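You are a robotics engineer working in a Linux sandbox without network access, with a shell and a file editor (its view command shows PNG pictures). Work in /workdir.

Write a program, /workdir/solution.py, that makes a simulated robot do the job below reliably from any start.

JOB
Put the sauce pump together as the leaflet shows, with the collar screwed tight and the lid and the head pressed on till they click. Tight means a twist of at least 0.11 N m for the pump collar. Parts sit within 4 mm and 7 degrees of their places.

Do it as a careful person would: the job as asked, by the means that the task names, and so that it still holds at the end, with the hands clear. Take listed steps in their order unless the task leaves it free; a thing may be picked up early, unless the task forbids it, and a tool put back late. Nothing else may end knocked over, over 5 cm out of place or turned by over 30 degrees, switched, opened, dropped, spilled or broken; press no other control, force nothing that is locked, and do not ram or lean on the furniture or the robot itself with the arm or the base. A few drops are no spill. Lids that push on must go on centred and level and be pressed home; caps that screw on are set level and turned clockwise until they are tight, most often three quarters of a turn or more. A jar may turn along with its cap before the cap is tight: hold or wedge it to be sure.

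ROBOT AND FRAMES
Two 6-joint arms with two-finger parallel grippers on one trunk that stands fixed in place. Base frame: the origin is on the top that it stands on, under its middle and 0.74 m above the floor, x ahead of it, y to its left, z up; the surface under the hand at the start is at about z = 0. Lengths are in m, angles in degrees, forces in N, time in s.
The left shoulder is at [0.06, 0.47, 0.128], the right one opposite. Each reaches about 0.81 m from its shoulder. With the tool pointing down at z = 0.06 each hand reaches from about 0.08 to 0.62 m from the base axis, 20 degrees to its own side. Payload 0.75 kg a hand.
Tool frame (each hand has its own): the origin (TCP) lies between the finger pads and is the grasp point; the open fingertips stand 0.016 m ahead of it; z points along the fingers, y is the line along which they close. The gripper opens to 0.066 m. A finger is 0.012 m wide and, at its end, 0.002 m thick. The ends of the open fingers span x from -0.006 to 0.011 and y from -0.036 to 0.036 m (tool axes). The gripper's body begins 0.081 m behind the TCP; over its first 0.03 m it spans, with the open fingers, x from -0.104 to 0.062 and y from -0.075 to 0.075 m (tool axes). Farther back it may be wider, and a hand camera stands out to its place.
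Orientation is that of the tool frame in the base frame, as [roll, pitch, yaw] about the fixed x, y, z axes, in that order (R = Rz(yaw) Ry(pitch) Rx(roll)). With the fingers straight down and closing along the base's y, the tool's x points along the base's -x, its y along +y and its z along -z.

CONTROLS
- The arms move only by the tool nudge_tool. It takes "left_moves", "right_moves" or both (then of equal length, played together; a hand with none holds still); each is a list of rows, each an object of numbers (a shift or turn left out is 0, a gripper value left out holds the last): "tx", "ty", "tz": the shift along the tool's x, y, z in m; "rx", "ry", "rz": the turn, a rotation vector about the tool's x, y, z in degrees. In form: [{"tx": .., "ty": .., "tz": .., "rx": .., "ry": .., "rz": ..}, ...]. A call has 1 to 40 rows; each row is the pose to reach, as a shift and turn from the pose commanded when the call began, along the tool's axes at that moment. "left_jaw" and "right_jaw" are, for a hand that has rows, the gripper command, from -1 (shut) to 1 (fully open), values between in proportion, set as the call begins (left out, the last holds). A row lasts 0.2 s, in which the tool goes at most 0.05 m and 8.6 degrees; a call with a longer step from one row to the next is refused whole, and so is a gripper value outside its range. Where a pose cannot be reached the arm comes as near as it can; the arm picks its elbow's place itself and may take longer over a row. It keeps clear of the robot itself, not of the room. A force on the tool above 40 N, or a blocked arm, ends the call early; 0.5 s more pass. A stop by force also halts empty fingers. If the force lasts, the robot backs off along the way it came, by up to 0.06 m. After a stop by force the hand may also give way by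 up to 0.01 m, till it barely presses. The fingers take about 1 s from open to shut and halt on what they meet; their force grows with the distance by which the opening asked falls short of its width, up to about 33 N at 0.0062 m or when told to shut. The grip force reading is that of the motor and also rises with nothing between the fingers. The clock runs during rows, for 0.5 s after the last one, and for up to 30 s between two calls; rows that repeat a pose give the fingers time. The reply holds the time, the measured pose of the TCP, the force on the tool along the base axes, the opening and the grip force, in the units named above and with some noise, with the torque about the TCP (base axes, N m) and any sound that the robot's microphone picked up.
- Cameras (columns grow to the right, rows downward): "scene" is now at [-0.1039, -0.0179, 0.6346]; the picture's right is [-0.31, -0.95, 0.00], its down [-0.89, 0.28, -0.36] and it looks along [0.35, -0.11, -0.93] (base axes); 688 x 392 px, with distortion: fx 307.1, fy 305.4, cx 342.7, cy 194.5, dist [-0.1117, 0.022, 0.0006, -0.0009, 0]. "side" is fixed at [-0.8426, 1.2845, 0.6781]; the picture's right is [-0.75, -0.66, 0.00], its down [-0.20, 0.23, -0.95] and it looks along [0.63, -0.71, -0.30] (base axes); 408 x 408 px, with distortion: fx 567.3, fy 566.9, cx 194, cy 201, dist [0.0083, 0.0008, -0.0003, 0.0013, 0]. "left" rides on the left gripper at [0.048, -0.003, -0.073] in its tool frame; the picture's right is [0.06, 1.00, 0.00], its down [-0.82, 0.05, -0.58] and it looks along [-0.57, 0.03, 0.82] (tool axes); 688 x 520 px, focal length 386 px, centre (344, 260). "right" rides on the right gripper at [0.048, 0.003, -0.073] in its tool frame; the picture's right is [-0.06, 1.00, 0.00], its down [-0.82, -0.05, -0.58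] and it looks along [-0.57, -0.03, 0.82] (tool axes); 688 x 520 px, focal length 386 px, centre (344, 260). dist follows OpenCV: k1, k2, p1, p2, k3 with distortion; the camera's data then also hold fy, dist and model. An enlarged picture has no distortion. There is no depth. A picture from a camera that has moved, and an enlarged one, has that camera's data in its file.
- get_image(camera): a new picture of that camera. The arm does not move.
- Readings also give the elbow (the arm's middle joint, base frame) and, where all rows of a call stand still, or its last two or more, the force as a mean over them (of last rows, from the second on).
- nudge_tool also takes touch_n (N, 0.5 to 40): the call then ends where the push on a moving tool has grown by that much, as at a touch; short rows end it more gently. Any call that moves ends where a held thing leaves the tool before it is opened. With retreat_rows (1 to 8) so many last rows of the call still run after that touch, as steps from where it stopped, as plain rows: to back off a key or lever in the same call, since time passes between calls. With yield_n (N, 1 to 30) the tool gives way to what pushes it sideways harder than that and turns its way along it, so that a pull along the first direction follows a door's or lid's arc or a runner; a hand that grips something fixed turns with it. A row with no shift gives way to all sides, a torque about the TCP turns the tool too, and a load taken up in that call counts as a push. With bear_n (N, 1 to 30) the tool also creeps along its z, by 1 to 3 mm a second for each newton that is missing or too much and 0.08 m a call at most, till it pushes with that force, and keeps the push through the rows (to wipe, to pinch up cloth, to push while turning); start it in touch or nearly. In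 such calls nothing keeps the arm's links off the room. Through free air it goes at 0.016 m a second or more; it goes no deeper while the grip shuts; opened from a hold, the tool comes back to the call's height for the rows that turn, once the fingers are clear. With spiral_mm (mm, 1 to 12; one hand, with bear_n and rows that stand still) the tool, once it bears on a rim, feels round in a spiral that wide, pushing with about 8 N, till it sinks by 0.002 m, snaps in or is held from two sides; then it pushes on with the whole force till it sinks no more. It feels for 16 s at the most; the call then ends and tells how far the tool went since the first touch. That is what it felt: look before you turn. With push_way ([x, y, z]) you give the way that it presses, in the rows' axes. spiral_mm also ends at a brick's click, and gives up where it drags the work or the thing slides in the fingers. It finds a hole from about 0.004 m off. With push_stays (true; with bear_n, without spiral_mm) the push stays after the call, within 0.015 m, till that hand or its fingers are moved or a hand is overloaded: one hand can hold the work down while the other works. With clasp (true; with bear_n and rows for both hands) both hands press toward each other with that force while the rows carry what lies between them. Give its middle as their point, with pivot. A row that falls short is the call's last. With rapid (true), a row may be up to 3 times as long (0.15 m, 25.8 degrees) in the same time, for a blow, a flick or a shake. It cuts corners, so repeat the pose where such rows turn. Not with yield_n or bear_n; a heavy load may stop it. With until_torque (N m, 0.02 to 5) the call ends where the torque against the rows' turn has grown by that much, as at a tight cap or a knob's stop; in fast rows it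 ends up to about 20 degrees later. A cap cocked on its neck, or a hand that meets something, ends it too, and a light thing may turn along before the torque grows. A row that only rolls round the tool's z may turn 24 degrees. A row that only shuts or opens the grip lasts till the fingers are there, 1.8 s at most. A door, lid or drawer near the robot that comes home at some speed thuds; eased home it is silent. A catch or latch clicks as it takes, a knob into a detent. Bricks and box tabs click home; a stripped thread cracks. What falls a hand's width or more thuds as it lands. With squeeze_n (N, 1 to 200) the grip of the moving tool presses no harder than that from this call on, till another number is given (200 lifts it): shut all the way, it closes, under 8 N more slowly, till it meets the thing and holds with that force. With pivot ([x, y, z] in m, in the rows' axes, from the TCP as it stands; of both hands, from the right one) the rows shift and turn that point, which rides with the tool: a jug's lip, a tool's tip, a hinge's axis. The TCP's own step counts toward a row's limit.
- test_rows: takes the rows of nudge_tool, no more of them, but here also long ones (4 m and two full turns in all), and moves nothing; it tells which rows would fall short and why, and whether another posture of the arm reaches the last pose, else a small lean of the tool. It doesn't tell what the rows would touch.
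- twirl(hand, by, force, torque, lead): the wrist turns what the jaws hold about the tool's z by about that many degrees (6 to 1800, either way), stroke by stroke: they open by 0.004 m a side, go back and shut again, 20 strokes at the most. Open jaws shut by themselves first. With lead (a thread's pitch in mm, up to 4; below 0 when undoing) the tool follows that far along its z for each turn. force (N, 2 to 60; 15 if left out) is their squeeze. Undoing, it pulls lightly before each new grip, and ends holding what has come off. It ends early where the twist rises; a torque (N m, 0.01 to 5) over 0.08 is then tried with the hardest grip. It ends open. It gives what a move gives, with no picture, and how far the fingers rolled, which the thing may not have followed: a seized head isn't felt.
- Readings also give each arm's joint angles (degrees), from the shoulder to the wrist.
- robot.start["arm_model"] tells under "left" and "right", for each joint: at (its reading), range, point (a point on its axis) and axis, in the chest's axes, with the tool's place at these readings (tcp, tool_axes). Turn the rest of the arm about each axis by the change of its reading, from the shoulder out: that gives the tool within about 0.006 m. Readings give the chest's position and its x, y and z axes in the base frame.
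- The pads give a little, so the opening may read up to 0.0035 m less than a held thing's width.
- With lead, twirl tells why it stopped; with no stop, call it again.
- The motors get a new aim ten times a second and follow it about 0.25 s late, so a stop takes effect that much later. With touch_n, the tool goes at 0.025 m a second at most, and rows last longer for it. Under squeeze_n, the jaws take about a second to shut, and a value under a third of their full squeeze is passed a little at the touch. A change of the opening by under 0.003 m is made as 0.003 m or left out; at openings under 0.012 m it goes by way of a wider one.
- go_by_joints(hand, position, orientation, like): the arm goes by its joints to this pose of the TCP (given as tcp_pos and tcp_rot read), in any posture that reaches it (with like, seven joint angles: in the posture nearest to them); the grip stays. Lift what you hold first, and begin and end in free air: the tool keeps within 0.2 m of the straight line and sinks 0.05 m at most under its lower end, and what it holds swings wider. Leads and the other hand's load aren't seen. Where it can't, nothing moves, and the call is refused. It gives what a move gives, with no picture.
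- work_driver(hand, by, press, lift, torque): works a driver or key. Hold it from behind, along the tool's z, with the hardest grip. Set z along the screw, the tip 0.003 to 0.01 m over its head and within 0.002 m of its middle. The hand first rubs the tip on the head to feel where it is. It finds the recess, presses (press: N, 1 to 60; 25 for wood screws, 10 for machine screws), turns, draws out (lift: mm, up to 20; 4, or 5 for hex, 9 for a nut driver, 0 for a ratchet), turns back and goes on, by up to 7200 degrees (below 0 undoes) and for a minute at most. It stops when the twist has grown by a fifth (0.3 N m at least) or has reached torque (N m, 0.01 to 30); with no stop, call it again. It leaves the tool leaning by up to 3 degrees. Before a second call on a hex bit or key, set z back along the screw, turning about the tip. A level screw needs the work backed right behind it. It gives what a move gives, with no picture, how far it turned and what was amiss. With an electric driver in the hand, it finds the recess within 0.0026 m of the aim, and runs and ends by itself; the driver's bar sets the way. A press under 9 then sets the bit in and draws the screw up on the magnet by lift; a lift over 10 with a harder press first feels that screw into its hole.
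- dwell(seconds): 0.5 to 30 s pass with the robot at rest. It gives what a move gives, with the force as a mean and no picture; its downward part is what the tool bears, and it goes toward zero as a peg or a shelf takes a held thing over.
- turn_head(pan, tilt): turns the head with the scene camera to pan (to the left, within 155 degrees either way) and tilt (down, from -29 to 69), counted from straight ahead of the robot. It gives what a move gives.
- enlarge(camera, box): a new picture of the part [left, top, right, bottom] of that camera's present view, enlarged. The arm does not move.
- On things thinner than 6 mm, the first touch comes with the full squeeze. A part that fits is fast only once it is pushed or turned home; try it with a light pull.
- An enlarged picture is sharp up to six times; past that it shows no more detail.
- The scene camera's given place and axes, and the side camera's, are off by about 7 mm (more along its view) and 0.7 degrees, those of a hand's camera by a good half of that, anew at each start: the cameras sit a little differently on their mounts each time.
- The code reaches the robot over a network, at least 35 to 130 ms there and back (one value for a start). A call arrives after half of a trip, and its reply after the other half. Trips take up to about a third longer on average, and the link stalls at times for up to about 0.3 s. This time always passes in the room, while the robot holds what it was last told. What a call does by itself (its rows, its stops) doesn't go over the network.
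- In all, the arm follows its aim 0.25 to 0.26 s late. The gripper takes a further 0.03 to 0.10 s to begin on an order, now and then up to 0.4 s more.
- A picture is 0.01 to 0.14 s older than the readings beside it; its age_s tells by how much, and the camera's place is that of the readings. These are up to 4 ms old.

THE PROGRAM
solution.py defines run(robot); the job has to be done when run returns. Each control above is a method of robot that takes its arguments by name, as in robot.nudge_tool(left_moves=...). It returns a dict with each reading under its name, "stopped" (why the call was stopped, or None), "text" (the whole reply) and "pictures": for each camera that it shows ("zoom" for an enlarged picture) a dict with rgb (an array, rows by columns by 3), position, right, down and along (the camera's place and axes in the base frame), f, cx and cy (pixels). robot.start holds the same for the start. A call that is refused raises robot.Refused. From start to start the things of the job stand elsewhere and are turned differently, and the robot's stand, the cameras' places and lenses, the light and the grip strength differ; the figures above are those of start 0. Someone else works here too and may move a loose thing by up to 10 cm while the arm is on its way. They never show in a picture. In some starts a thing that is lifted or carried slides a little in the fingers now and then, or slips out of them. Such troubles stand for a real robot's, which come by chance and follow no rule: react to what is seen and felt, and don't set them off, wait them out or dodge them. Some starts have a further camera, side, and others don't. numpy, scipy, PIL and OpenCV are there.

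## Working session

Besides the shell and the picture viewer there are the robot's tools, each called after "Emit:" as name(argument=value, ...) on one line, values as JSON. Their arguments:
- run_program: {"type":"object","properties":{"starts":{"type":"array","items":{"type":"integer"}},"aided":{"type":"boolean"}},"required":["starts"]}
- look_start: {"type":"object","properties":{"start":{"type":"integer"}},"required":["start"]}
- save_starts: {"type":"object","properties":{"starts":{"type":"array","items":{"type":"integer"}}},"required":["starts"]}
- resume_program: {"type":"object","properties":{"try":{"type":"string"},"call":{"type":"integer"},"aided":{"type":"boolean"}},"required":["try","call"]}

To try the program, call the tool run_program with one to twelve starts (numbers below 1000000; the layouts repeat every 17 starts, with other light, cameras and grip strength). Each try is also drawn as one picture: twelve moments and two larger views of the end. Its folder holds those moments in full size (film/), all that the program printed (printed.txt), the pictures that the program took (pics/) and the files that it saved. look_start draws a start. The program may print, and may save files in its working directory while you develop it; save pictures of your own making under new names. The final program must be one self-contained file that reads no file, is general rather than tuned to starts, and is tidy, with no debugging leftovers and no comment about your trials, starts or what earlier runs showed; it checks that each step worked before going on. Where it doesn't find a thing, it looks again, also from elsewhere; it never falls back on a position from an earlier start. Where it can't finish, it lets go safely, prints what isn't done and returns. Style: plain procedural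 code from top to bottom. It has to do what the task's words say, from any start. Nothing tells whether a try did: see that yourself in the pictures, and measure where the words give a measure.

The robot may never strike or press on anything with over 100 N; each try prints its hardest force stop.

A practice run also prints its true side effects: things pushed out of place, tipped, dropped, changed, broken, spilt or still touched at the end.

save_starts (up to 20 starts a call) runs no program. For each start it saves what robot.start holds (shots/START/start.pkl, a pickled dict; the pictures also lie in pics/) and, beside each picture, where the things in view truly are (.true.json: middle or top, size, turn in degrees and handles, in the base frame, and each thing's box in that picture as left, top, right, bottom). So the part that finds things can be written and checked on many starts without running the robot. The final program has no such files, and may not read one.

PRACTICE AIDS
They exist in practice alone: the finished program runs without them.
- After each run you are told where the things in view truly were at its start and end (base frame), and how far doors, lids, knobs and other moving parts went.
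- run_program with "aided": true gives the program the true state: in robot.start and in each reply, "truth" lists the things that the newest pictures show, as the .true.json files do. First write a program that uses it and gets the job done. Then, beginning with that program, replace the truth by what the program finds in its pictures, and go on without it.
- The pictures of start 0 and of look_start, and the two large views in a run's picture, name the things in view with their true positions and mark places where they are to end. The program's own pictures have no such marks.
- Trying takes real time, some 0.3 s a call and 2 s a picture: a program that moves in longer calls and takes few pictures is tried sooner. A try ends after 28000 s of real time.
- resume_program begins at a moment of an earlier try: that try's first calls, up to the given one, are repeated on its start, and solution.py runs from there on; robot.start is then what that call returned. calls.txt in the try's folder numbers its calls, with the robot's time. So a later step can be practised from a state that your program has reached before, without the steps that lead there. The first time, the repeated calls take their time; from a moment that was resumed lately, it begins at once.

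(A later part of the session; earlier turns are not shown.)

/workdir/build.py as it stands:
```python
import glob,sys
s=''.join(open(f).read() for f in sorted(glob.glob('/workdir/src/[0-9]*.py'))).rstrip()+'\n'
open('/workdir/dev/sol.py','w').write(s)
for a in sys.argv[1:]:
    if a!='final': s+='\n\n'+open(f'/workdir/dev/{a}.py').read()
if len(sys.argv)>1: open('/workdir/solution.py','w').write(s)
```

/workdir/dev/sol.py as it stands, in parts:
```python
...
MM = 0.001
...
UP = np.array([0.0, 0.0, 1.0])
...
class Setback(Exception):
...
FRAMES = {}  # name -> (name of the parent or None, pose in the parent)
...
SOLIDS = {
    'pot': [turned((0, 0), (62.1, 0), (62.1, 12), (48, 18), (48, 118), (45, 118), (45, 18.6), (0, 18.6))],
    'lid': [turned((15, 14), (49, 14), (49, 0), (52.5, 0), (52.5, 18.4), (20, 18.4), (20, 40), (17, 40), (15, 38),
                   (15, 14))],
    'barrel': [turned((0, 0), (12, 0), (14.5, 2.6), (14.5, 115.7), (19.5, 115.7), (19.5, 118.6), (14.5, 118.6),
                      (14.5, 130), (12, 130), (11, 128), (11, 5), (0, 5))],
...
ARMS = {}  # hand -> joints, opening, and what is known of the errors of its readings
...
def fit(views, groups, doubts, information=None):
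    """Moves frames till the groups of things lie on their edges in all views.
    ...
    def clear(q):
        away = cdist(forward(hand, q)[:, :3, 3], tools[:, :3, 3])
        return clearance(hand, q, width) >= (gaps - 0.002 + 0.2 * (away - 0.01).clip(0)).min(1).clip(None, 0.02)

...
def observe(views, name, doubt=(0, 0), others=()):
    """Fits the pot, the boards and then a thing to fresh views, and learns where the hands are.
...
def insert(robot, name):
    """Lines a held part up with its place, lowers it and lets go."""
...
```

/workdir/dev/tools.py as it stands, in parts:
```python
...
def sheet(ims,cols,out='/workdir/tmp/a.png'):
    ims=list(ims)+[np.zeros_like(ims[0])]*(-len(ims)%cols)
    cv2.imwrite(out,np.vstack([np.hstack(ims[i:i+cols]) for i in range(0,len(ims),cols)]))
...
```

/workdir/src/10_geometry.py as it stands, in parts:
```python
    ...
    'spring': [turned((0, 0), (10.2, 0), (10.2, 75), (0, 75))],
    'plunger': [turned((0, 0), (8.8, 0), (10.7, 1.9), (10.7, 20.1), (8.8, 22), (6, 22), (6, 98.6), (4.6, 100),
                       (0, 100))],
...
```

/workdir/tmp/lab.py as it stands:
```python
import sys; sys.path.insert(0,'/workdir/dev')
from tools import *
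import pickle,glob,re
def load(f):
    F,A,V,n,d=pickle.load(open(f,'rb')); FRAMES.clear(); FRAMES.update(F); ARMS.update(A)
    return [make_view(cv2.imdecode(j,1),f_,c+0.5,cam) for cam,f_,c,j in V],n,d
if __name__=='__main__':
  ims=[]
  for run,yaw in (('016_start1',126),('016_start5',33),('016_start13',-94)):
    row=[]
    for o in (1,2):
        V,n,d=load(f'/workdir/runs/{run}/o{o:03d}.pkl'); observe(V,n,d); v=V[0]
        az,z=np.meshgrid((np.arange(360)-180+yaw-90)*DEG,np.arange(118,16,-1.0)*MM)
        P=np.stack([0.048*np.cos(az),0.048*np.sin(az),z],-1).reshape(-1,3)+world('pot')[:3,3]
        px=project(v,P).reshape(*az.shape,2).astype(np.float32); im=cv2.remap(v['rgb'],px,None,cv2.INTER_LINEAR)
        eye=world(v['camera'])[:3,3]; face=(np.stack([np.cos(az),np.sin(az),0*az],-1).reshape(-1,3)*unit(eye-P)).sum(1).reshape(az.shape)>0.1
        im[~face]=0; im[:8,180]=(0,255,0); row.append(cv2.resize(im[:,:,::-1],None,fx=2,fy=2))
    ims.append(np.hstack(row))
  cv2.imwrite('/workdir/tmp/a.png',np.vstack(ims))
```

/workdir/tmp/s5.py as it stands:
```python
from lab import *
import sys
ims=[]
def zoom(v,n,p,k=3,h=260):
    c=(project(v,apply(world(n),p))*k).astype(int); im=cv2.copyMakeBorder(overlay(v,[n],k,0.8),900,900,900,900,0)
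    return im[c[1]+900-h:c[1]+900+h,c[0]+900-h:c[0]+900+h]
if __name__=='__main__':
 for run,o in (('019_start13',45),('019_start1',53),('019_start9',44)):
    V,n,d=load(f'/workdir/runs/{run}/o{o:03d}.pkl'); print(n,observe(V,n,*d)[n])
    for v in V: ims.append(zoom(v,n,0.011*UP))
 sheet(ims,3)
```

View /workdir/tmp/a.png

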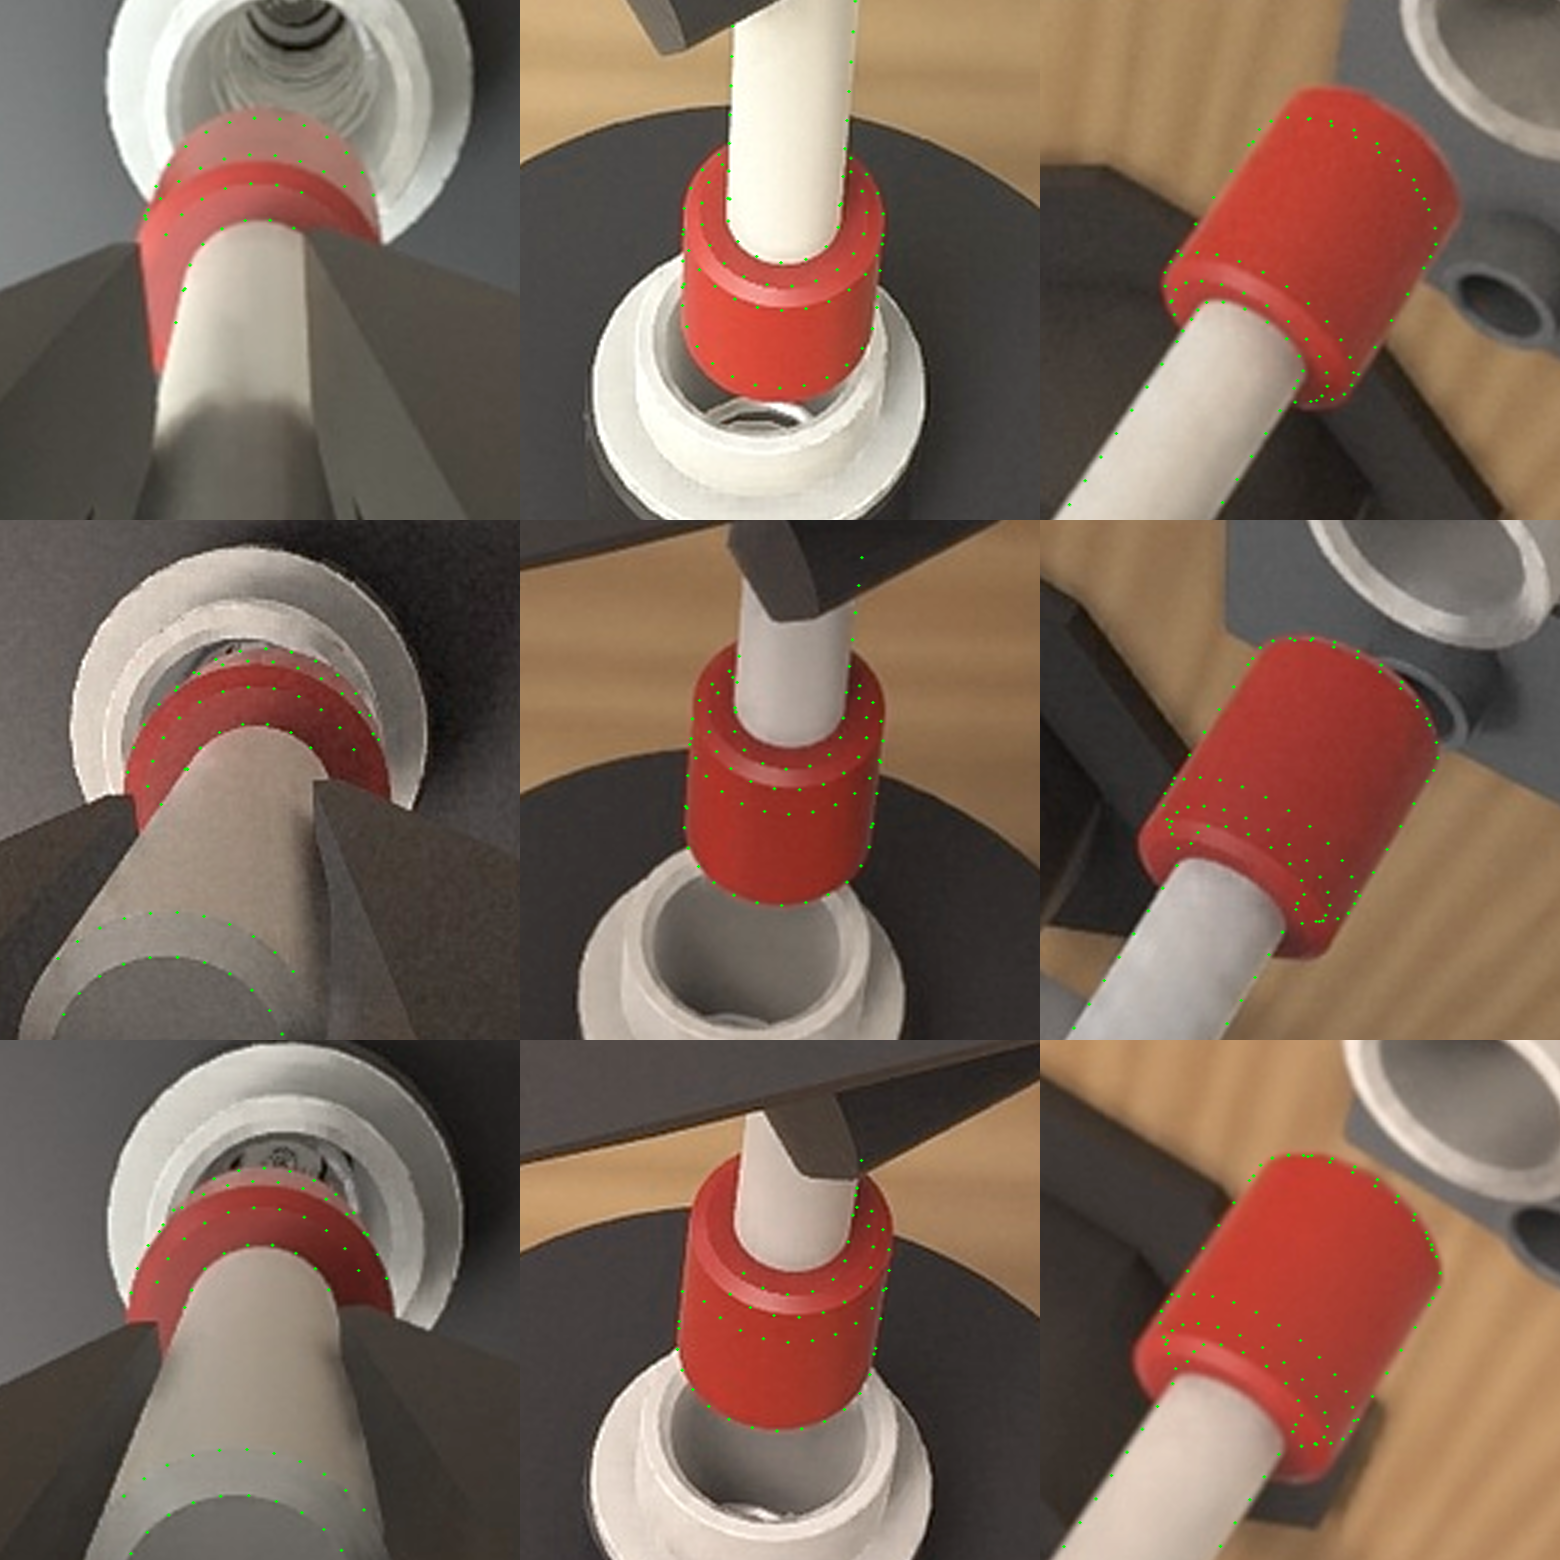

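```bash
cd /workdir && python3 - <<'E'
import sys; sys.path.insert(0,'dev'); from ed import *
sub('src/10_geometry.py',"(10.7, 20.1), (8.8, 22), (6, 22)","(10.7, 24.1), (8.8, 26), (6, 26)")
E
python3 build.py; cd tmp; cat > s6.py <<'E'
from s5 import *
L=open('/workdir/runs/019_start9/log.txt').read()
for name,p,k in (('lid',0.01,1.5),('barrel',0.005,3),('plunger',0.011,3),('collar',0.018,2.5),('head',0.015,2.5)):
    o=int(re.findall(r'obs (\d+) %s \[ ?\d+ +\d+ +\d+\]'%name,L)[1])
    V,n,d=load(f'/workdir/runs/019_start9/o{o:03d}.pkl'); print(n,o,observe(V,n,*d)[n])
    for v in V[1:]: ims.append(zoom(v,n,p*UP,k,250))
o=int(re.findall(r'obs (\d+) barrel \[ ?\d+ +\d+ +\d+\]',L)[-1]); V,n,d=load(f'/workdir/runs/019_start9/o{o:03d}.pkl'); print(n,o,observe(V,n,*d)[n])
for v in V[1:]: ims.append(zoom(v,n,0.11*UP,2.5,250))
sheet(ims,4)
E
python3 s6.py
```

```text
lid 7 [0.53 0.78 0.57]
barrel 14 [0.54 0.   0.78]
plunger 45 [0.64 0.61 0.56]
collar 54 [0.7  0.67 0.76]
head 78 [0.68 0.61 0.71]
barrel 20 [0.57 0.31 0.48]
```

View /workdir/tmp/a.png

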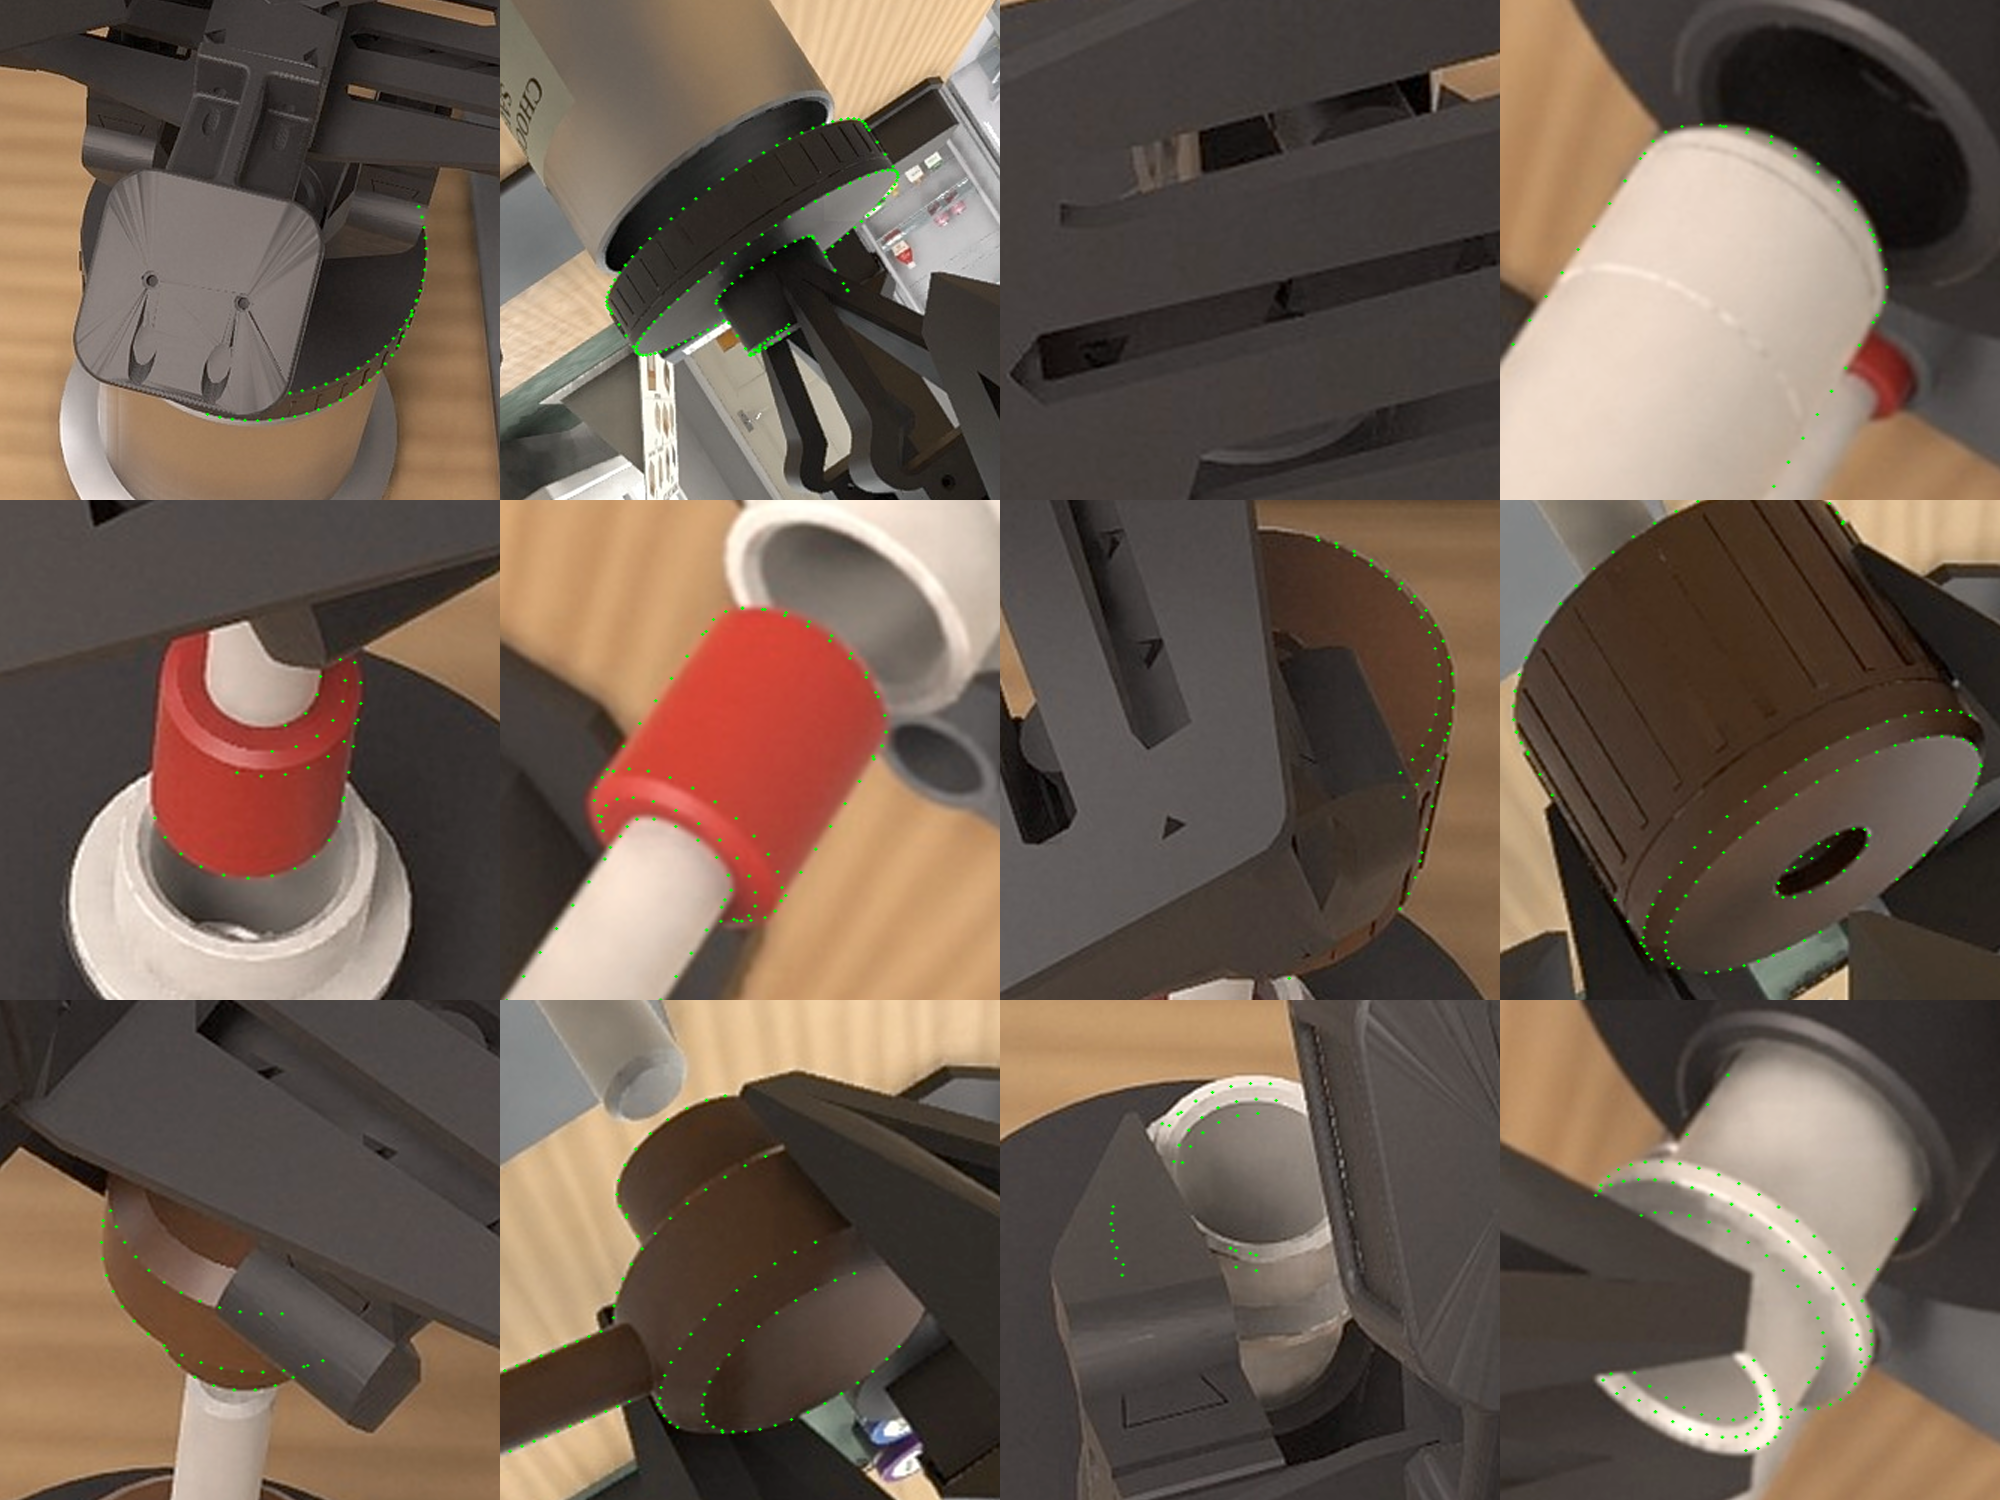

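```bash
cd /workdir && python3 build.py dbg && cp dev/sol.py tmp/sol_a.py && cd tmp && cat > s7.py <<'E'
from lab import *
import sys
PAR={'plunger':[('piston top',[(3,1),(4,1),(5,1)]),('top chamfer z',[(3,1)]),('top chamfer r',[(4,0)]),('piston r',[(2,0),(3,0)]),('rod r',[(5,0),(6,0)]),('low chamfer z',[(2,1)]),('low chamfer r',[(1,0)]),('rod top',[(6,1),(7,1),(8,1)]),('rod chamfer z',[(6,1)]),('rod chamfer r',[(7,0)])],
'barrel':[('top',[(7,1),(8,1),(9,1)]),('flange top',[(5,1),(6,1)]),('flange low',[(3,1),(4,1)]),('flange r',[(4,0),(5,0)]),('r',[(2,0),(3,0)]),('neck r',[(6,0),(7,0)]),('lip r',[(8,0)]),('bore r',[(9,0),(10,0)]),('bore z',[(9,1)]),('nose z',[(2,1)]),('nose r',[(1,0)])],
'lid':[('top',[(6,1),(7,1),(8,1)]),('plate',[(4,1),(5,1)]),('r',[(3,0),(4,0)]),('neck r',[(5,0),(6,0)]),('lip r',[(7,0)]),('bore r',[(0,0),(8,0),(9,0)]),('bore z',[(8,1)])],
'collar':[('top',[(4,1),(5,1),(6,1)]),('r',[(3,0),(4,0)]),('chamfer z',[(4,1)]),('chamfer r',[(5,0)]),('hole',[(0,0),(6,0),(7,0)]),('ceiling',[(0,1),(1,1),(7,1)])],
'head':[('top',[(6,1),(7,1),(8,1)]),('under',[(4,1),(5,1)]),('r',[(5,0),(6,0)]),('stem r',[(3,0),(4,0)]),('chamfer z',[(6,1)]),('chamfer r',[(7,0)])]}
for name in sys.argv[1:]:
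    data=[]
    for run in ('019_start1','019_start5','019_start9','019_start13'):
        L=open(f'/workdir/runs/{run}/log.txt').read()
        if name=='plunger' and run.endswith('13'): continue
        os_=re.findall(r'obs (\d+) %s \[ ?\d+ +\d+[ \d]*\]'%name,L)
        for o in dict.fromkeys([os_[0],os_[len(os_)//2],os_[-2],os_[-1]]):
            V,n,d=load(f'/workdir/runs/{run}/o{int(o):03d}.pkl'); observe(V,n,*d); data.append((V,dict(FRAMES),{h:dict(a) for h,a in ARMS.items()}))
    prof=SOLIDS[name][0][1]
    def score():
        r=[]
        for V,F,A in data:
            FRAMES.clear(); FRAMES.update(F); ARMS.update(A)
            r.append(np.nanmean(fit(V,[[name]],{name:(0.5,0.3),'left':(0.3,0.1),'right':(0.3,0.1)})[0]))
        return np.nanmean(r)
    for label,idx in PAR[name]:
        base=prof.copy(); ds=np.array([-0.9,-0.5,-0.2,0,0.2,0.5,0.9]); sc=[]
        for d in ds:
            prof[:]=base
            for i in idx: prof[i]+=d*MM
            sc.append(score())
        sc=np.array(sc); b=ds[sc.argmax()] if sc.max()>sc[3]+0.003 else 0; prof[:]=base
        for i in idx: prof[i]+=b*MM
        print(name,label,(sc*1000).astype(int),b,flush=True)
    print(name,[tuple(round(float(x),1) for x in p) for p in prof/MM],flush=True)
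E
(OMP_NUM_THREADS=1 python3 s7.py plunger lid head > s7a.txt 2>&1 &) ; (OMP_NUM_THREADS=1 python3 s7.py barrel collar > s7b.txt 2>&1 &) ; sleep 1
```

```text
(no output)
```

Emit:
run_program(starts=[0,2,3,4,7,10,11,14], aided=true)

```text
start 0: the program ran to its end; ended at 455 s after 343 calls; force stops 0; side effects: none; picture: runs/020_start0/film.png
truly, at the start (base frame, m): sauce pot middle [0.213, -0.044, 0.059], turned -116.0 degrees; pump barrel middle [0.28, -0.217, 0.073], turned -38.0 degrees; valve ball middle [0.237, -0.319, 0.007], turned 14.0 degrees; pump spring middle [0.083, -0.262, 0.01], turned -89.0 degrees; pump plunger middle [0.19, -0.27, 0.058], turned -90.0 degrees; pot lid middle [0.354, 0.262, 0.025], turned 166.0 degrees; pump collar middle [0.214, 0.135, 0.026], turned -112.0 degrees; pump head middle [0.081, 0.163, 0.016], turned -26.0 degrees; sauce pump works board middle [0.24, -0.23, 0.017], turned -90.0 degrees; label feeder middle [0.226, 0.64, 0.038], turned -90.0 degrees; sauce pump leaflet middle [0.503, -0.043, 0.133], turned -89.0 degrees; sauce pump cap board middle [0.255, 0.17, 0.009], turned -90.0 degrees
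truly, at the end (base frame, m): sauce pot middle [0.213, -0.044, 0.059], turned -116.0 degrees; pump barrel middle [0.213, -0.044, 0.094], turned -63.0 degrees; pump spring middle [0.083, -0.262, 0.01], turned -89.0 degrees; pump plunger middle [0.19, -0.27, 0.058], turned -90.0 degrees; pot lid middle [0.213, -0.044, 0.124], turned -105.0 degrees; pump collar middle [0.214, 0.135, 0.026], turned -112.0 degrees; pump head middle [0.081, 0.163, 0.016], turned -26.0 degrees; sauce pump works board middle [0.24, -0.23, 0.017], turned -90.0 degrees; short divider middle [0.155, -0.355, -0.298], turned 0.0 degrees; long divider middle [0.195, -0.315, -0.308], turned 0.0 degrees; plate ring middle [0.15, -0.19, -0.315], turned -90.0 degrees; short divider middle [0.155, -0.395, -0.298], turned 0.0 degrees; sauce pump cap board middle [0.255, 0.17, 0.009], turned -90.0 degrees; label feeder middle [0.226, 0.64, 0.038], turned -90.0 degrees; cucumber cup middle [0.117, -0.457, -0.3], turned -90.0 degrees; plate stand sleeve board middle [0.245, -0.17, -0.319], turned -90.0 degrees
 stopped: stopped in row 7 (right hand): the held thing left the tool; the commanded pose is now the measured one
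Setback: row 1 steps farther than a row can; nothing moved
Setback: row 1 steps farther than a row can; nothing moved
Setback: row 1 steps farther than a row can; nothing moved
Setback: row 1 steps farther than a row can; nothing moved
Setback: row 1 steps farther than a row can; nothing moved
Setback: row 1 steps farther than a row can; nothing moved
Setback: row 1 steps farther than a row can; nothing moved
Setback: row 1 steps farther than a row can; nothing moved
Setback: row 1 steps farther than a row can; nothing moved
Setback: row 1 steps farther than a row can; nothing moved
Setback: row 1 steps farther than a row can; nothing moved
Setback: row 1 steps farther than a row can; nothing moved
Setback: row 1 steps farther than a row can; nothing moved
Setback: row 1 steps farther than a row can; nothing moved
Setback: row 1 steps farther than a row can; nothing moved
Setback: row 1 steps farther than a row can; nothing moved
Setback: row 1 steps farther than a row can; nothing moved
Setback: row 1 steps farther than a row can; nothing moved
Setback: row 1 steps farther than a row can; nothing moved
Setback: row 1 steps farther than a row can; nothing moved
Setback: row 1 steps farther than a row can; nothing moved
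Setback: row 1 steps farther than a row can; nothing moved
Setback: row 1 steps farther than a row can; nothing moved
Setback: row 1 steps farther than a row can; nothing moved
Setback: row 1 steps farther than a row can; nothing moved
Setback: row 1 steps farther than a row can; nothing moved
Setback: row 1 steps farther than a row can; nothing moved
Setback: row 1 steps farther than a row can; nothing moved
Setback: row 1 steps farther than a row can; nothing moved
Setback: row 1 steps farther than a row can; nothing moved
Setback: row 1 steps farther than a row can; nothing moved
Setback: row 1 steps farther than a row can; nothing moved
Setback: row 1 steps farther than a row can; nothing moved
Setback: row 1 steps farther than a row can; nothing moved
Setback: row 1 steps farther than a row can; nothing moved
Setback: row 1 steps farther than a row can; nothing moved
Setback: row 1 steps farther than a row can; nothing moved
Setback: row 1 steps farther than a row can; nothing moved
Not done: putting in the spring, putting in the plunger, putting in the collar, tightening the collar, putting in the head
real 604 s, cpu 85 s

start 2: the program ran to its end; ended at 545 s after 432 calls; force stops 0; side effects: none; picture: runs/020_start2/film.png
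truly, at the start (base frame, m): sauce pot middle [0.183, -0.05, 0.059], turned -68.0 degrees; pump barrel middle [0.209, -0.176, 0.073], turned 159.0 degrees; valve ball middle [0.342, -0.293, 0.015], turned 113.0 degrees; pump spring middle [0.213, -0.348, 0.01], turned -178.0 degrees; pump plunger middle [0.19, -0.27, 0.058], turned -90.0 degrees; pot lid middle [0.298, 0.118, 0.028], turned 106.0 degrees; pump collar middle [0.163, 0.265, 0.023], turned 131.0 degrees; pump head middle [0.087, 0.176, 0.013], turned -131.0 degrees; label feeder middle [0.226, 0.64, 0.038], turned -90.0 degrees; sauce pump works board middle [0.24, -0.23, 0.017], turned -90.0 degrees; sauce pump cap board middle [0.255, 0.17, 0.009], turned -90.0 degrees; sauce pump leaflet middle [0.502, -0.021, 0.133], turned -91.0 degrees
truly, at the end (base frame, m): sauce pot middle [0.183, -0.05, 0.059], turned -68.0 degrees; pump barrel middle [0.184, -0.049, 0.094], turned 175.0 degrees; pump spring middle [0.213, -0.348, 0.01], turned -178.0 degrees; pump plunger middle [0.19, -0.27, 0.058], turned -90.0 degrees; pot lid middle [0.183, -0.05, 0.124], turned -71.0 degrees; pump collar middle [0.163, 0.265, 0.023], turned 131.0 degrees; pump head middle [0.087, 0.176, 0.013], turned -131.0 degrees; sauce pump works board middle [0.24, -0.23, 0.017], turned -90.0 degrees; sauce pump cap board middle [0.255, 0.17, 0.009], turned -90.0 degrees; label feeder middle [0.226, 0.64, 0.038], turned -90.0 degrees
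not where it was
Setback: the ball is not where it was
Setback: row 1 steps farther than a row can; nothing moved
Setback: row 1 steps farther than a row can; nothing moved
Setback: row 1 steps farther than a row can; nothing moved
Setback: row 1 steps farther than a row can; nothing moved
Setback: row 1 steps farther than a row can; nothing moved
Setback: row 1 steps farther than a row can; nothing moved
Setback: row 1 steps farther than a row can; nothing moved
Setback: row 1 steps farther than a row can; nothing moved
Setback: row 1 steps farther than a row can; nothing moved
Setback: row 1 steps farther than a row can; nothing moved
Setback: row 1 steps farther than a row can; nothing moved
Setback: row 1 steps farther than a row can; nothing moved
Setback: row 1 steps farther than a row can; nothing moved
Setback: row 1 steps farther than a row can; nothing moved
Setback: row 1 steps farther than a row can; nothing moved
Setback: row 1 steps farther than a row can; nothing moved
Setback: row 1 steps farther than a row can; nothing moved
Setback: row 1 steps farther than a row can; nothing moved
Setback: row 1 steps farther than a row can; nothing moved
Setback: row 1 steps farther than a row can; nothing moved
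Setback: row 1 steps farther than a row can; nothing moved
Setback: row 1 steps farther than a row can; nothing moved
Setback: row 1 steps farther than a row can; nothing moved
Setback: row 1 steps farther than a row can; nothing moved
Setback: row 1 steps farther than a row can; nothing moved
Setback: row 1 steps farther than a row can; nothing moved
Setback: row 1 steps farther than a row can; nothing moved
Setback: row 1 steps farther than a row can; nothing moved
Setback: row 1 steps farther than a row can; nothing moved
Setback: row 1 steps farther than a row can; nothing moved
Setback: row 1 steps farther than a row can; nothing moved
Setback: row 1 steps farther than a row can; nothing moved
Setback: row 1 steps farther than a row can; nothing moved
Setback: row 1 steps farther than a row can; nothing moved
Setback: row 1 steps farther than a row can; nothing moved
Setback: row 1 steps farther than a row can; nothing moved
Setback: row 1 steps farther than a row can; nothing moved
Setback: row 1 steps farther than a row can; nothing moved
Setback: row 1 steps farther than a row can; nothing moved
Not done: putting in the spring, putting in the plunger, putting in the collar, tightening the collar, putting in the head
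real 700 s, cpu 96 s

start 3: the program ran to its end; ended at 1015 s after 665 calls; force stops 6, the hardest at 40 N; side effects: none; picture: runs/020_start3/film.png
truly, at the start (base frame, m): sauce pot middle [0.202, -0.04, 0.059], turned -59.0 degrees; pump barrel middle [0.323, -0.07, 0.016], turned 179.0 degrees; valve ball middle [0.258, -0.201, 0.015], turned 40.0 degrees; pump spring middle [0.081, -0.273, 0.01], turned -90.0 degrees; pump plunger middle [0.19, -0.27, 0.058], turned -90.0 degrees; pot lid middle [0.321, 0.186, 0.028], turned -84.0 degrees; pump collar middle [0.22, 0.189, 0.026], turned -95.0 degrees; pump head middle [0.146, 0.326, 0.016], turned 78.0 degrees; sauce pump leaflet middle [0.501, 0.032, 0.133], turned -93.0 degrees; sauce pump cap board middle [0.255, 0.17, 0.009], turned -90.0 degrees; sauce pump works board middle [0.24, -0.23, 0.017], turned -90.0 degrees
truly, at the end (base frame, m): sauce pot middle [0.202, -0.04, 0.059], turned -59.0 degrees; pump barrel middle [0.202, -0.039, 0.094], turned -115.0 degrees; valve ball middle [0.203, -0.04, 0.041], turned 3.0 degrees; pump spring middle [0.202, -0.039, 0.089], turned 124.0 degrees; pump plunger middle [0.202, -0.039, 0.176], turned 60.0 degrees; pot lid middle [0.202, -0.04, 0.124], turned 95.0 degrees; pump collar middle [0.202, -0.04, 0.148], turned -87.0 degrees; pump head middle [0.181, -0.052, 0.228], turned -60.0 degrees; sauce pump works board middle [0.245, -0.227, 0.017], turned -90.0 degrees; sauce pump cap board middle [0.255, 0.17, 0.009], turned -90.0 degrees; label feeder middle [0.226, 0.64, 0.038], turned -90.0 degrees
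Setback: the right arm was stopped: stopped in row 4 (right hand): the force on the tool passed its limit at 40 N (the readings are from after the stop); the commanded pose is now the measured one
Setback: the right arm was stopped: stopped in row 4 (right hand): the force on the tool passed its limit at 40 N (the readings are from after the stop); the commanded pose is now the measured one
Setback: the right arm was stopped: stopped in row 5 (right hand): the force on the tool passed its limit at 40 N (the readings are from after the stop); the commanded pose is now the measured one
Setback: the right arm was stopped: stopped in row 4 (right hand): the force on the tool passed its limit at 40 N (the readings are from after the stop); the commanded pose is now the measured one
Setback: the right arm was stopped: stopped in row 4 (right hand): the force on the tool passed its limit at 40 N (the readings are from after the stop); the commanded pose is now the measured one
Setback: the right arm was stopped: stopped in row 4 (right hand): the force on the tool passed its limit at 40 N (the readings are from after the stop); the commanded pose is now the measured one
The sauce pump is put together.
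real 1278 s, cpu 181 s

start 4: the program ran to its end; ended at 623 s after 445 calls; force stops 1, the hardest at 40 N; side effects: none; picture: runs/020_start4/film.png
truly, at the start (base frame, m): sauce pot middle [0.262, -0.002, 0.059], turned 104.0 degrees; pump barrel middle [0.275, -0.115, 0.032], turned 25.0 degrees; valve ball middle [0.172, -0.32, 0.015], turned 6.0 degrees; pump spring middle [0.369, -0.119, 0.01], turned 153.0 degrees; pump plunger middle [0.203, -0.303, 0.058], turned -85.0 degrees; pot lid middle [0.315, 0.17, 0.028], turned -90.0 degrees; pump collar middle [0.117, 0.205, 0.023], turned 130.0 degrees; pump head middle [0.186, 0.128, 0.024], turned -90.0 degrees; sauce pump works board middle [0.249, -0.258, 0.017], turned -85.0 degrees; label feeder middle [0.226, 0.64, 0.038], turned -90.0 degrees; sauce pump leaflet middle [0.5, -0.107, 0.133], turned -92.0 degrees; sauce pump cap board middle [0.255, 0.17, 0.009], turned -90.0 degrees
truly, at the end (base frame, m): sauce pot middle [0.262, -0.002, 0.059], turned 104.0 degrees; pump barrel middle [0.263, -0.002, 0.094], turned 108.0 degrees; pump plunger middle [0.263, -0.003, 0.176], turned 77.0 degrees; pot lid middle [0.262, -0.002, 0.124], turned -105.0 degrees; pump collar middle [0.117, 0.205, 0.023], turned 130.0 degrees; pump head middle [0.186, 0.128, 0.024], turned -90.0 degrees; sauce pump works board middle [0.247, -0.259, 0.017], turned -84.0 degrees; sauce pump cap board middle [0.255, 0.17, 0.009], turned -90.0 degrees; label feeder middle [0.226, 0.64, 0.038], turned -90.0 degrees; sauce pump leaflet middle [0.523, -0.107, 0.133], turned -89.0 degrees
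Setback: there is no clear way for the left arm
Setback: the spring is not where it was
Setback: the right arm was stopped: stopped in row 2 (right hand): the force on the tool passed its limit at 40 N (the readings are from after the stop); the commanded pose is now the measured one
Setback: the right arm cannot reach its aim
Setback: the plunger does not sit in its place
Setback: no grasp of the plunger is within reach
Setback: no grasp of the plunger is within reach
Setback: no grasp of the plunger is within reach
Setback: no grasp of the plunger is within reach
Setback: no grasp of the plunger is within reach
Setback: no grasp of the plunger is within reach
Not done: putting in the plunger, putting in the collar, tightening the collar, putting in the head
real 806 s, cpu 132 s

start 7: the program ran to its end; ended at 462 s after 350 calls; force stops 3, the hardest at 55 N; side effects: pump spring is still touched; picture: runs/020_start7/film.png
truly, at the start (base frame, m): sauce pot middle [0.157, -0.035, 0.059], turned -39.0 degrees; pump barrel middle [0.246, -0.385, 0.016], turned 2.0 degrees; valve ball middle [0.157, -0.22, 0.015], turned -104.0 degrees; pump spring middle [-0.014, -0.137, 0.01], turned -107.0 degrees; pump plunger middle [0.09, -0.27, 0.058], turned -90.0 degrees; pot lid middle [0.197, 0.249, 0.028], turned 92.0 degrees; pump collar middle [0.037, 0.249, 0.023], turned -170.0 degrees; pump head middle [0.083, 0.12, 0.024], turned -164.0 degrees; label feeder middle [0.126, 0.64, 0.038], turned -90.0 degrees; sauce pump works board middle [0.14, -0.23, 0.017], turned -90.0 degrees
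truly, at the end (base frame, m): sauce pot middle [0.286, -0.175, 0.059], turned -57.0 degrees; pump barrel middle [0.145, -0.084, 0.016], turned 65.0 degrees; pump spring middle [-0.018, -0.145, 0.02], turned -105.0 degrees; pump plunger middle [0.089, -0.298, 0.058], turned -110.0 degrees; pot lid middle [0.286, -0.175, 0.124], turned -31.0 degrees; pump collar middle [0.037, 0.249, 0.023], turned -170.0 degrees; pump head middle [0.083, 0.12, 0.024], turned -164.0 degrees; sauce pump works board middle [0.15, -0.278, 0.017], turned -110.0 degrees; sauce pump cap board middle [0.155, 0.17, 0.009], turned -90.0 degrees; label feeder middle [0.126, 0.64, 0.038], turned -90.0 degrees; sauce pump leaflet middle [0.431, -0.041, 0.133], turned -84.0 degrees
5 N (the readings are from after the stop); the commanded pose is now the measured one
Setback: the right arm was stopped: stopped in row 25 (right hand): the force on the tool passed its limit at 40 N (the readings are from after the stop); the commanded pose is now the measured one
Setback: the right arm was stopped: stopped in row 26 (right hand): the force on the tool passed its limit at 40 N (the readings are from after the stop); the commanded pose is now the measured one
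Setback: the right arm cannot reach its aim
Setback: row 1 steps farther than a row can; nothing moved
Setback: row 1 steps farther than a row can; nothing moved
Setback: row 1 steps farther than a row can; nothing moved
Setback: row 1 steps farther than a row can; nothing moved
Setback: row 1 steps farther than a row can; nothing moved
Setback: row 1 steps farther than a row can; nothing moved
Setback: row 1 steps farther than a row can; nothing moved
Setback: row 1 steps farther than a row can; nothing moved
Setback: row 1 steps farther than a row can; nothing moved
Setback: row 1 steps farther than a row can; nothing moved
Setback: row 1 steps farther than a row can; nothing moved
Setback: row 1 steps farther than a row can; nothing moved
Setback: row 1 steps farther than a row can; nothing moved
Setback: row 1 steps farther than a row can; nothing moved
Setback: row 1 steps farther than a row can; nothing moved
Setback: row 1 steps farther than a row can; nothing moved
Setback: row 1 steps farther than a row can; nothing moved
Setback: row 1 steps farther than a row can; nothing moved
Setback: row 1 steps farther than a row can; nothing moved
Setback: row 1 steps farther than a row can; nothing moved
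Setback: row 1 steps farther than a row can; nothing moved
Setback: row 1 steps farther than a row can; nothing moved
Setback: row 1 steps farther than a row can; nothing moved
Setback: row 1 steps farther than a row can; nothing moved
Setback: row 1 steps farther than a row can; nothing moved
Setback: row 1 steps farther than a row can; nothing moved
Setback: row 1 steps farther than a row can; nothing moved
Setback: row 1 steps farther than a row can; nothing moved
Setback: row 1 steps farther than a row can; nothing moved
Setback: row 1 steps farther than a row can; nothing moved
Setback: row 1 steps farther than a row can; nothing moved
Not done: putting in the spring, putting in the plunger, putting in the collar, tightening the collar, putting in the head
real 616 s, cpu 91 s

start 10: the program ran to its end; ended at 994 s after 642 calls; force stops 0; side effects: none; picture: runs/020_start10/film.png
truly, at the start (base frame, m): sauce pot middle [0.227, -0.056, 0.059], turned -15.0 degrees; pump barrel middle [0.313, -0.304, 0.073], turned 114.0 degrees; pump spring middle [0.153, -0.232, 0.046], turned 146.0 degrees; pump plunger middle [0.179, -0.286, 0.058], turned -92.0 degrees; pot lid middle [0.311, 0.203, 0.028], turned 12.0 degrees; pump collar middle [0.354, 0.079, 0.024], turned -19.0 degrees; pump head middle [0.265, 0.038, 0.016], turned -59.0 degrees; label feeder middle [0.226, 0.64, 0.038], turned -90.0 degrees; sauce pump works board middle [0.23, -0.248, 0.017], turned -92.0 degrees; sauce pump cap board middle [0.255, 0.17, 0.009], turned -90.0 degrees
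truly, at the end (base frame, m): sauce pot middle [0.227, -0.056, 0.059], turned -15.0 degrees; pump barrel middle [0.227, -0.056, 0.094], turned 160.0 degrees; pump spring middle [0.226, -0.056, 0.089], turned 155.0 degrees; pump plunger middle [0.227, -0.055, 0.176], turned 148.0 degrees; pot lid middle [0.227, -0.056, 0.124], turned 129.0 degrees; pump collar middle [0.227, -0.056, 0.148], turned -88.0 degrees; pump head middle [0.221, -0.079, 0.228], turned -14.0 degrees; sauce pump works board middle [0.23, -0.248, 0.017], turned -92.0 degrees; sauce pump cap board middle [0.255, 0.17, 0.009], turned -90.0 degrees; label feeder middle [0.226, 0.64, 0.038], turned -90.0 degrees
Setback: the right arm cannot reach its aim
Setback: the head does not sit in its place
The sauce pump is put together.
real 1287 s, cpu 203 s

start 11: the program ran to its end; ended at 738 s after 469 calls; force stops 1, the hardest at 40 N; side effects: none; picture: runs/020_start11/film.png
truly, at the start (base frame, m): sauce pot middle [0.259, -0.029, 0.059], turned 170.0 degrees; pump barrel middle [0.325, -0.204, 0.073], turned 106.0 degrees; valve ball middle [0.123, -0.2, 0.015], turned 38.0 degrees; pump spring middle [0.182, -0.114, 0.01], turned 26.0 degrees; pump plunger middle [0.194, -0.273, 0.058], turned -79.0 degrees; pot lid middle [0.303, 0.246, 0.028], turned 110.0 degrees; pump collar middle [0.173, 0.246, 0.026], turned 86.0 degrees; pump head middle [0.06, 0.155, 0.016], turned -8.0 degrees; sauce pump leaflet middle [0.503, 0.005, 0.133], turned -89.0 degrees; sauce pump cap board middle [0.255, 0.17, 0.009], turned -90.0 degrees; sauce pump works board middle [0.236, -0.224, 0.017], turned -79.0 degrees
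truly, at the end (base frame, m): sauce pot middle [0.258, -0.025, 0.059], turned 169.0 degrees; pump barrel middle [0.258, -0.024, 0.094], turned 130.0 degrees; valve ball middle [0.258, -0.024, 0.041], turned 35.0 degrees; pump spring middle [0.258, -0.025, 0.089], turned 99.0 degrees; pump plunger middle [0.258, -0.024, 0.176], turned 160.0 degrees; pot lid middle [0.258, -0.025, 0.124], turned -50.0 degrees; pump collar middle [0.173, 0.246, 0.026], turned 86.0 degrees; pump head middle [0.06, 0.155, 0.016], turned -8.0 degrees; sauce pump works board middle [0.236, -0.228, 0.017], turned -78.0 degrees; sauce pump cap board middle [0.255, 0.17, 0.009], turned -90.0 degrees; label feeder middle [0.226, 0.64, 0.038], turned -90.0 degrees
Setback: the right arm was stopped: stopped in row 7 (right hand): the force on the tool passed its limit at 40 N (the readings are from after the stop); the commanded pose is now the measured one
Setback: the plunger does not sit in its place
Setback: there is no clear way for the left arm
Setback: there is no clear way for the left arm
Setback: there is no clear way for the left arm
Setback: there is no clear way for the left arm
Setback: the plunger is not where it was
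Setback: there is no clear way for the left arm
Not done: putting in the plunger, putting in the collar, tightening the collar, putting in the head
real 892 s, cpu 162 s

start 14: the program ran to its end; ended at 474 s after 354 calls; force stops 0; side effects: none; picture: runs/020_start14/film.png
truly, at the start (base frame, m): sauce pot middle [0.181, -0.052, 0.059], turned -4.0 degrees; pump barrel middle [0.137, -0.206, 0.073], turned 117.0 degrees; valve ball middle [0.005, -0.272, 0.007], turned -119.0 degrees; pump spring middle [0.373, -0.353, 0.01], turned -175.0 degrees; pump plunger middle [0.19, -0.27, 0.058], turned -90.0 degrees; pot lid middle [0.305, 0.195, 0.028], turned 16.0 degrees; pump collar middle [0.189, 0.211, 0.026], turned -87.0 degrees; pump head middle [0.098, 0.221, 0.018], turned -98.0 degrees; label feeder middle [0.226, 0.64, 0.038], turned -90.0 degrees; sauce pump works board middle [0.24, -0.23, 0.017], turned -90.0 degrees; sauce pump leaflet middle [0.495, -0.03, 0.133], turned -90.0 degrees; sauce pump cap board middle [0.251, 0.172, 0.009], turned -87.0 degrees
truly, at the end (base frame, m): sauce pot middle [0.181, -0.052, 0.059], turned -3.0 degrees; pump barrel middle [0.181, -0.051, 0.094], turned 63.0 degrees; valve ball middle [0.181, -0.05, 0.041], turned -135.0 degrees; pump spring middle [0.181, -0.051, 0.089], turned 149.0 degrees; pump plunger middle [0.181, -0.051, 0.176], turned 61.0 degrees; pot lid middle [0.181, -0.052, 0.124], turned -147.0 degrees; pump collar middle [0.189, 0.211, 0.026], turned -87.0 degrees; pump head middle [0.097, 0.221, 0.018], turned -98.0 degrees; sauce pump works board middle [0.24, -0.23, 0.017], turned -90.0 degrees; sauce pump cap board middle [0.251, 0.172, 0.009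], turned -87.0 degrees; label feeder middle [0.226, 0.64, 0.038], turned -90.0 degrees
Setback: the plunger does not sit in its place
Setback: no grasp of the plunger is within reach
Setback: no grasp of the plunger is within reach
Setback: no grasp of the plunger is within reach
Setback: no grasp of the plunger is within reach
Setback: no grasp of the plunger is within reach
Setback: no grasp of the plunger is within reach
Not done: putting in the plunger, putting in the collar, tightening the collar, putting in the head
real 684 s, cpu 116 s
```

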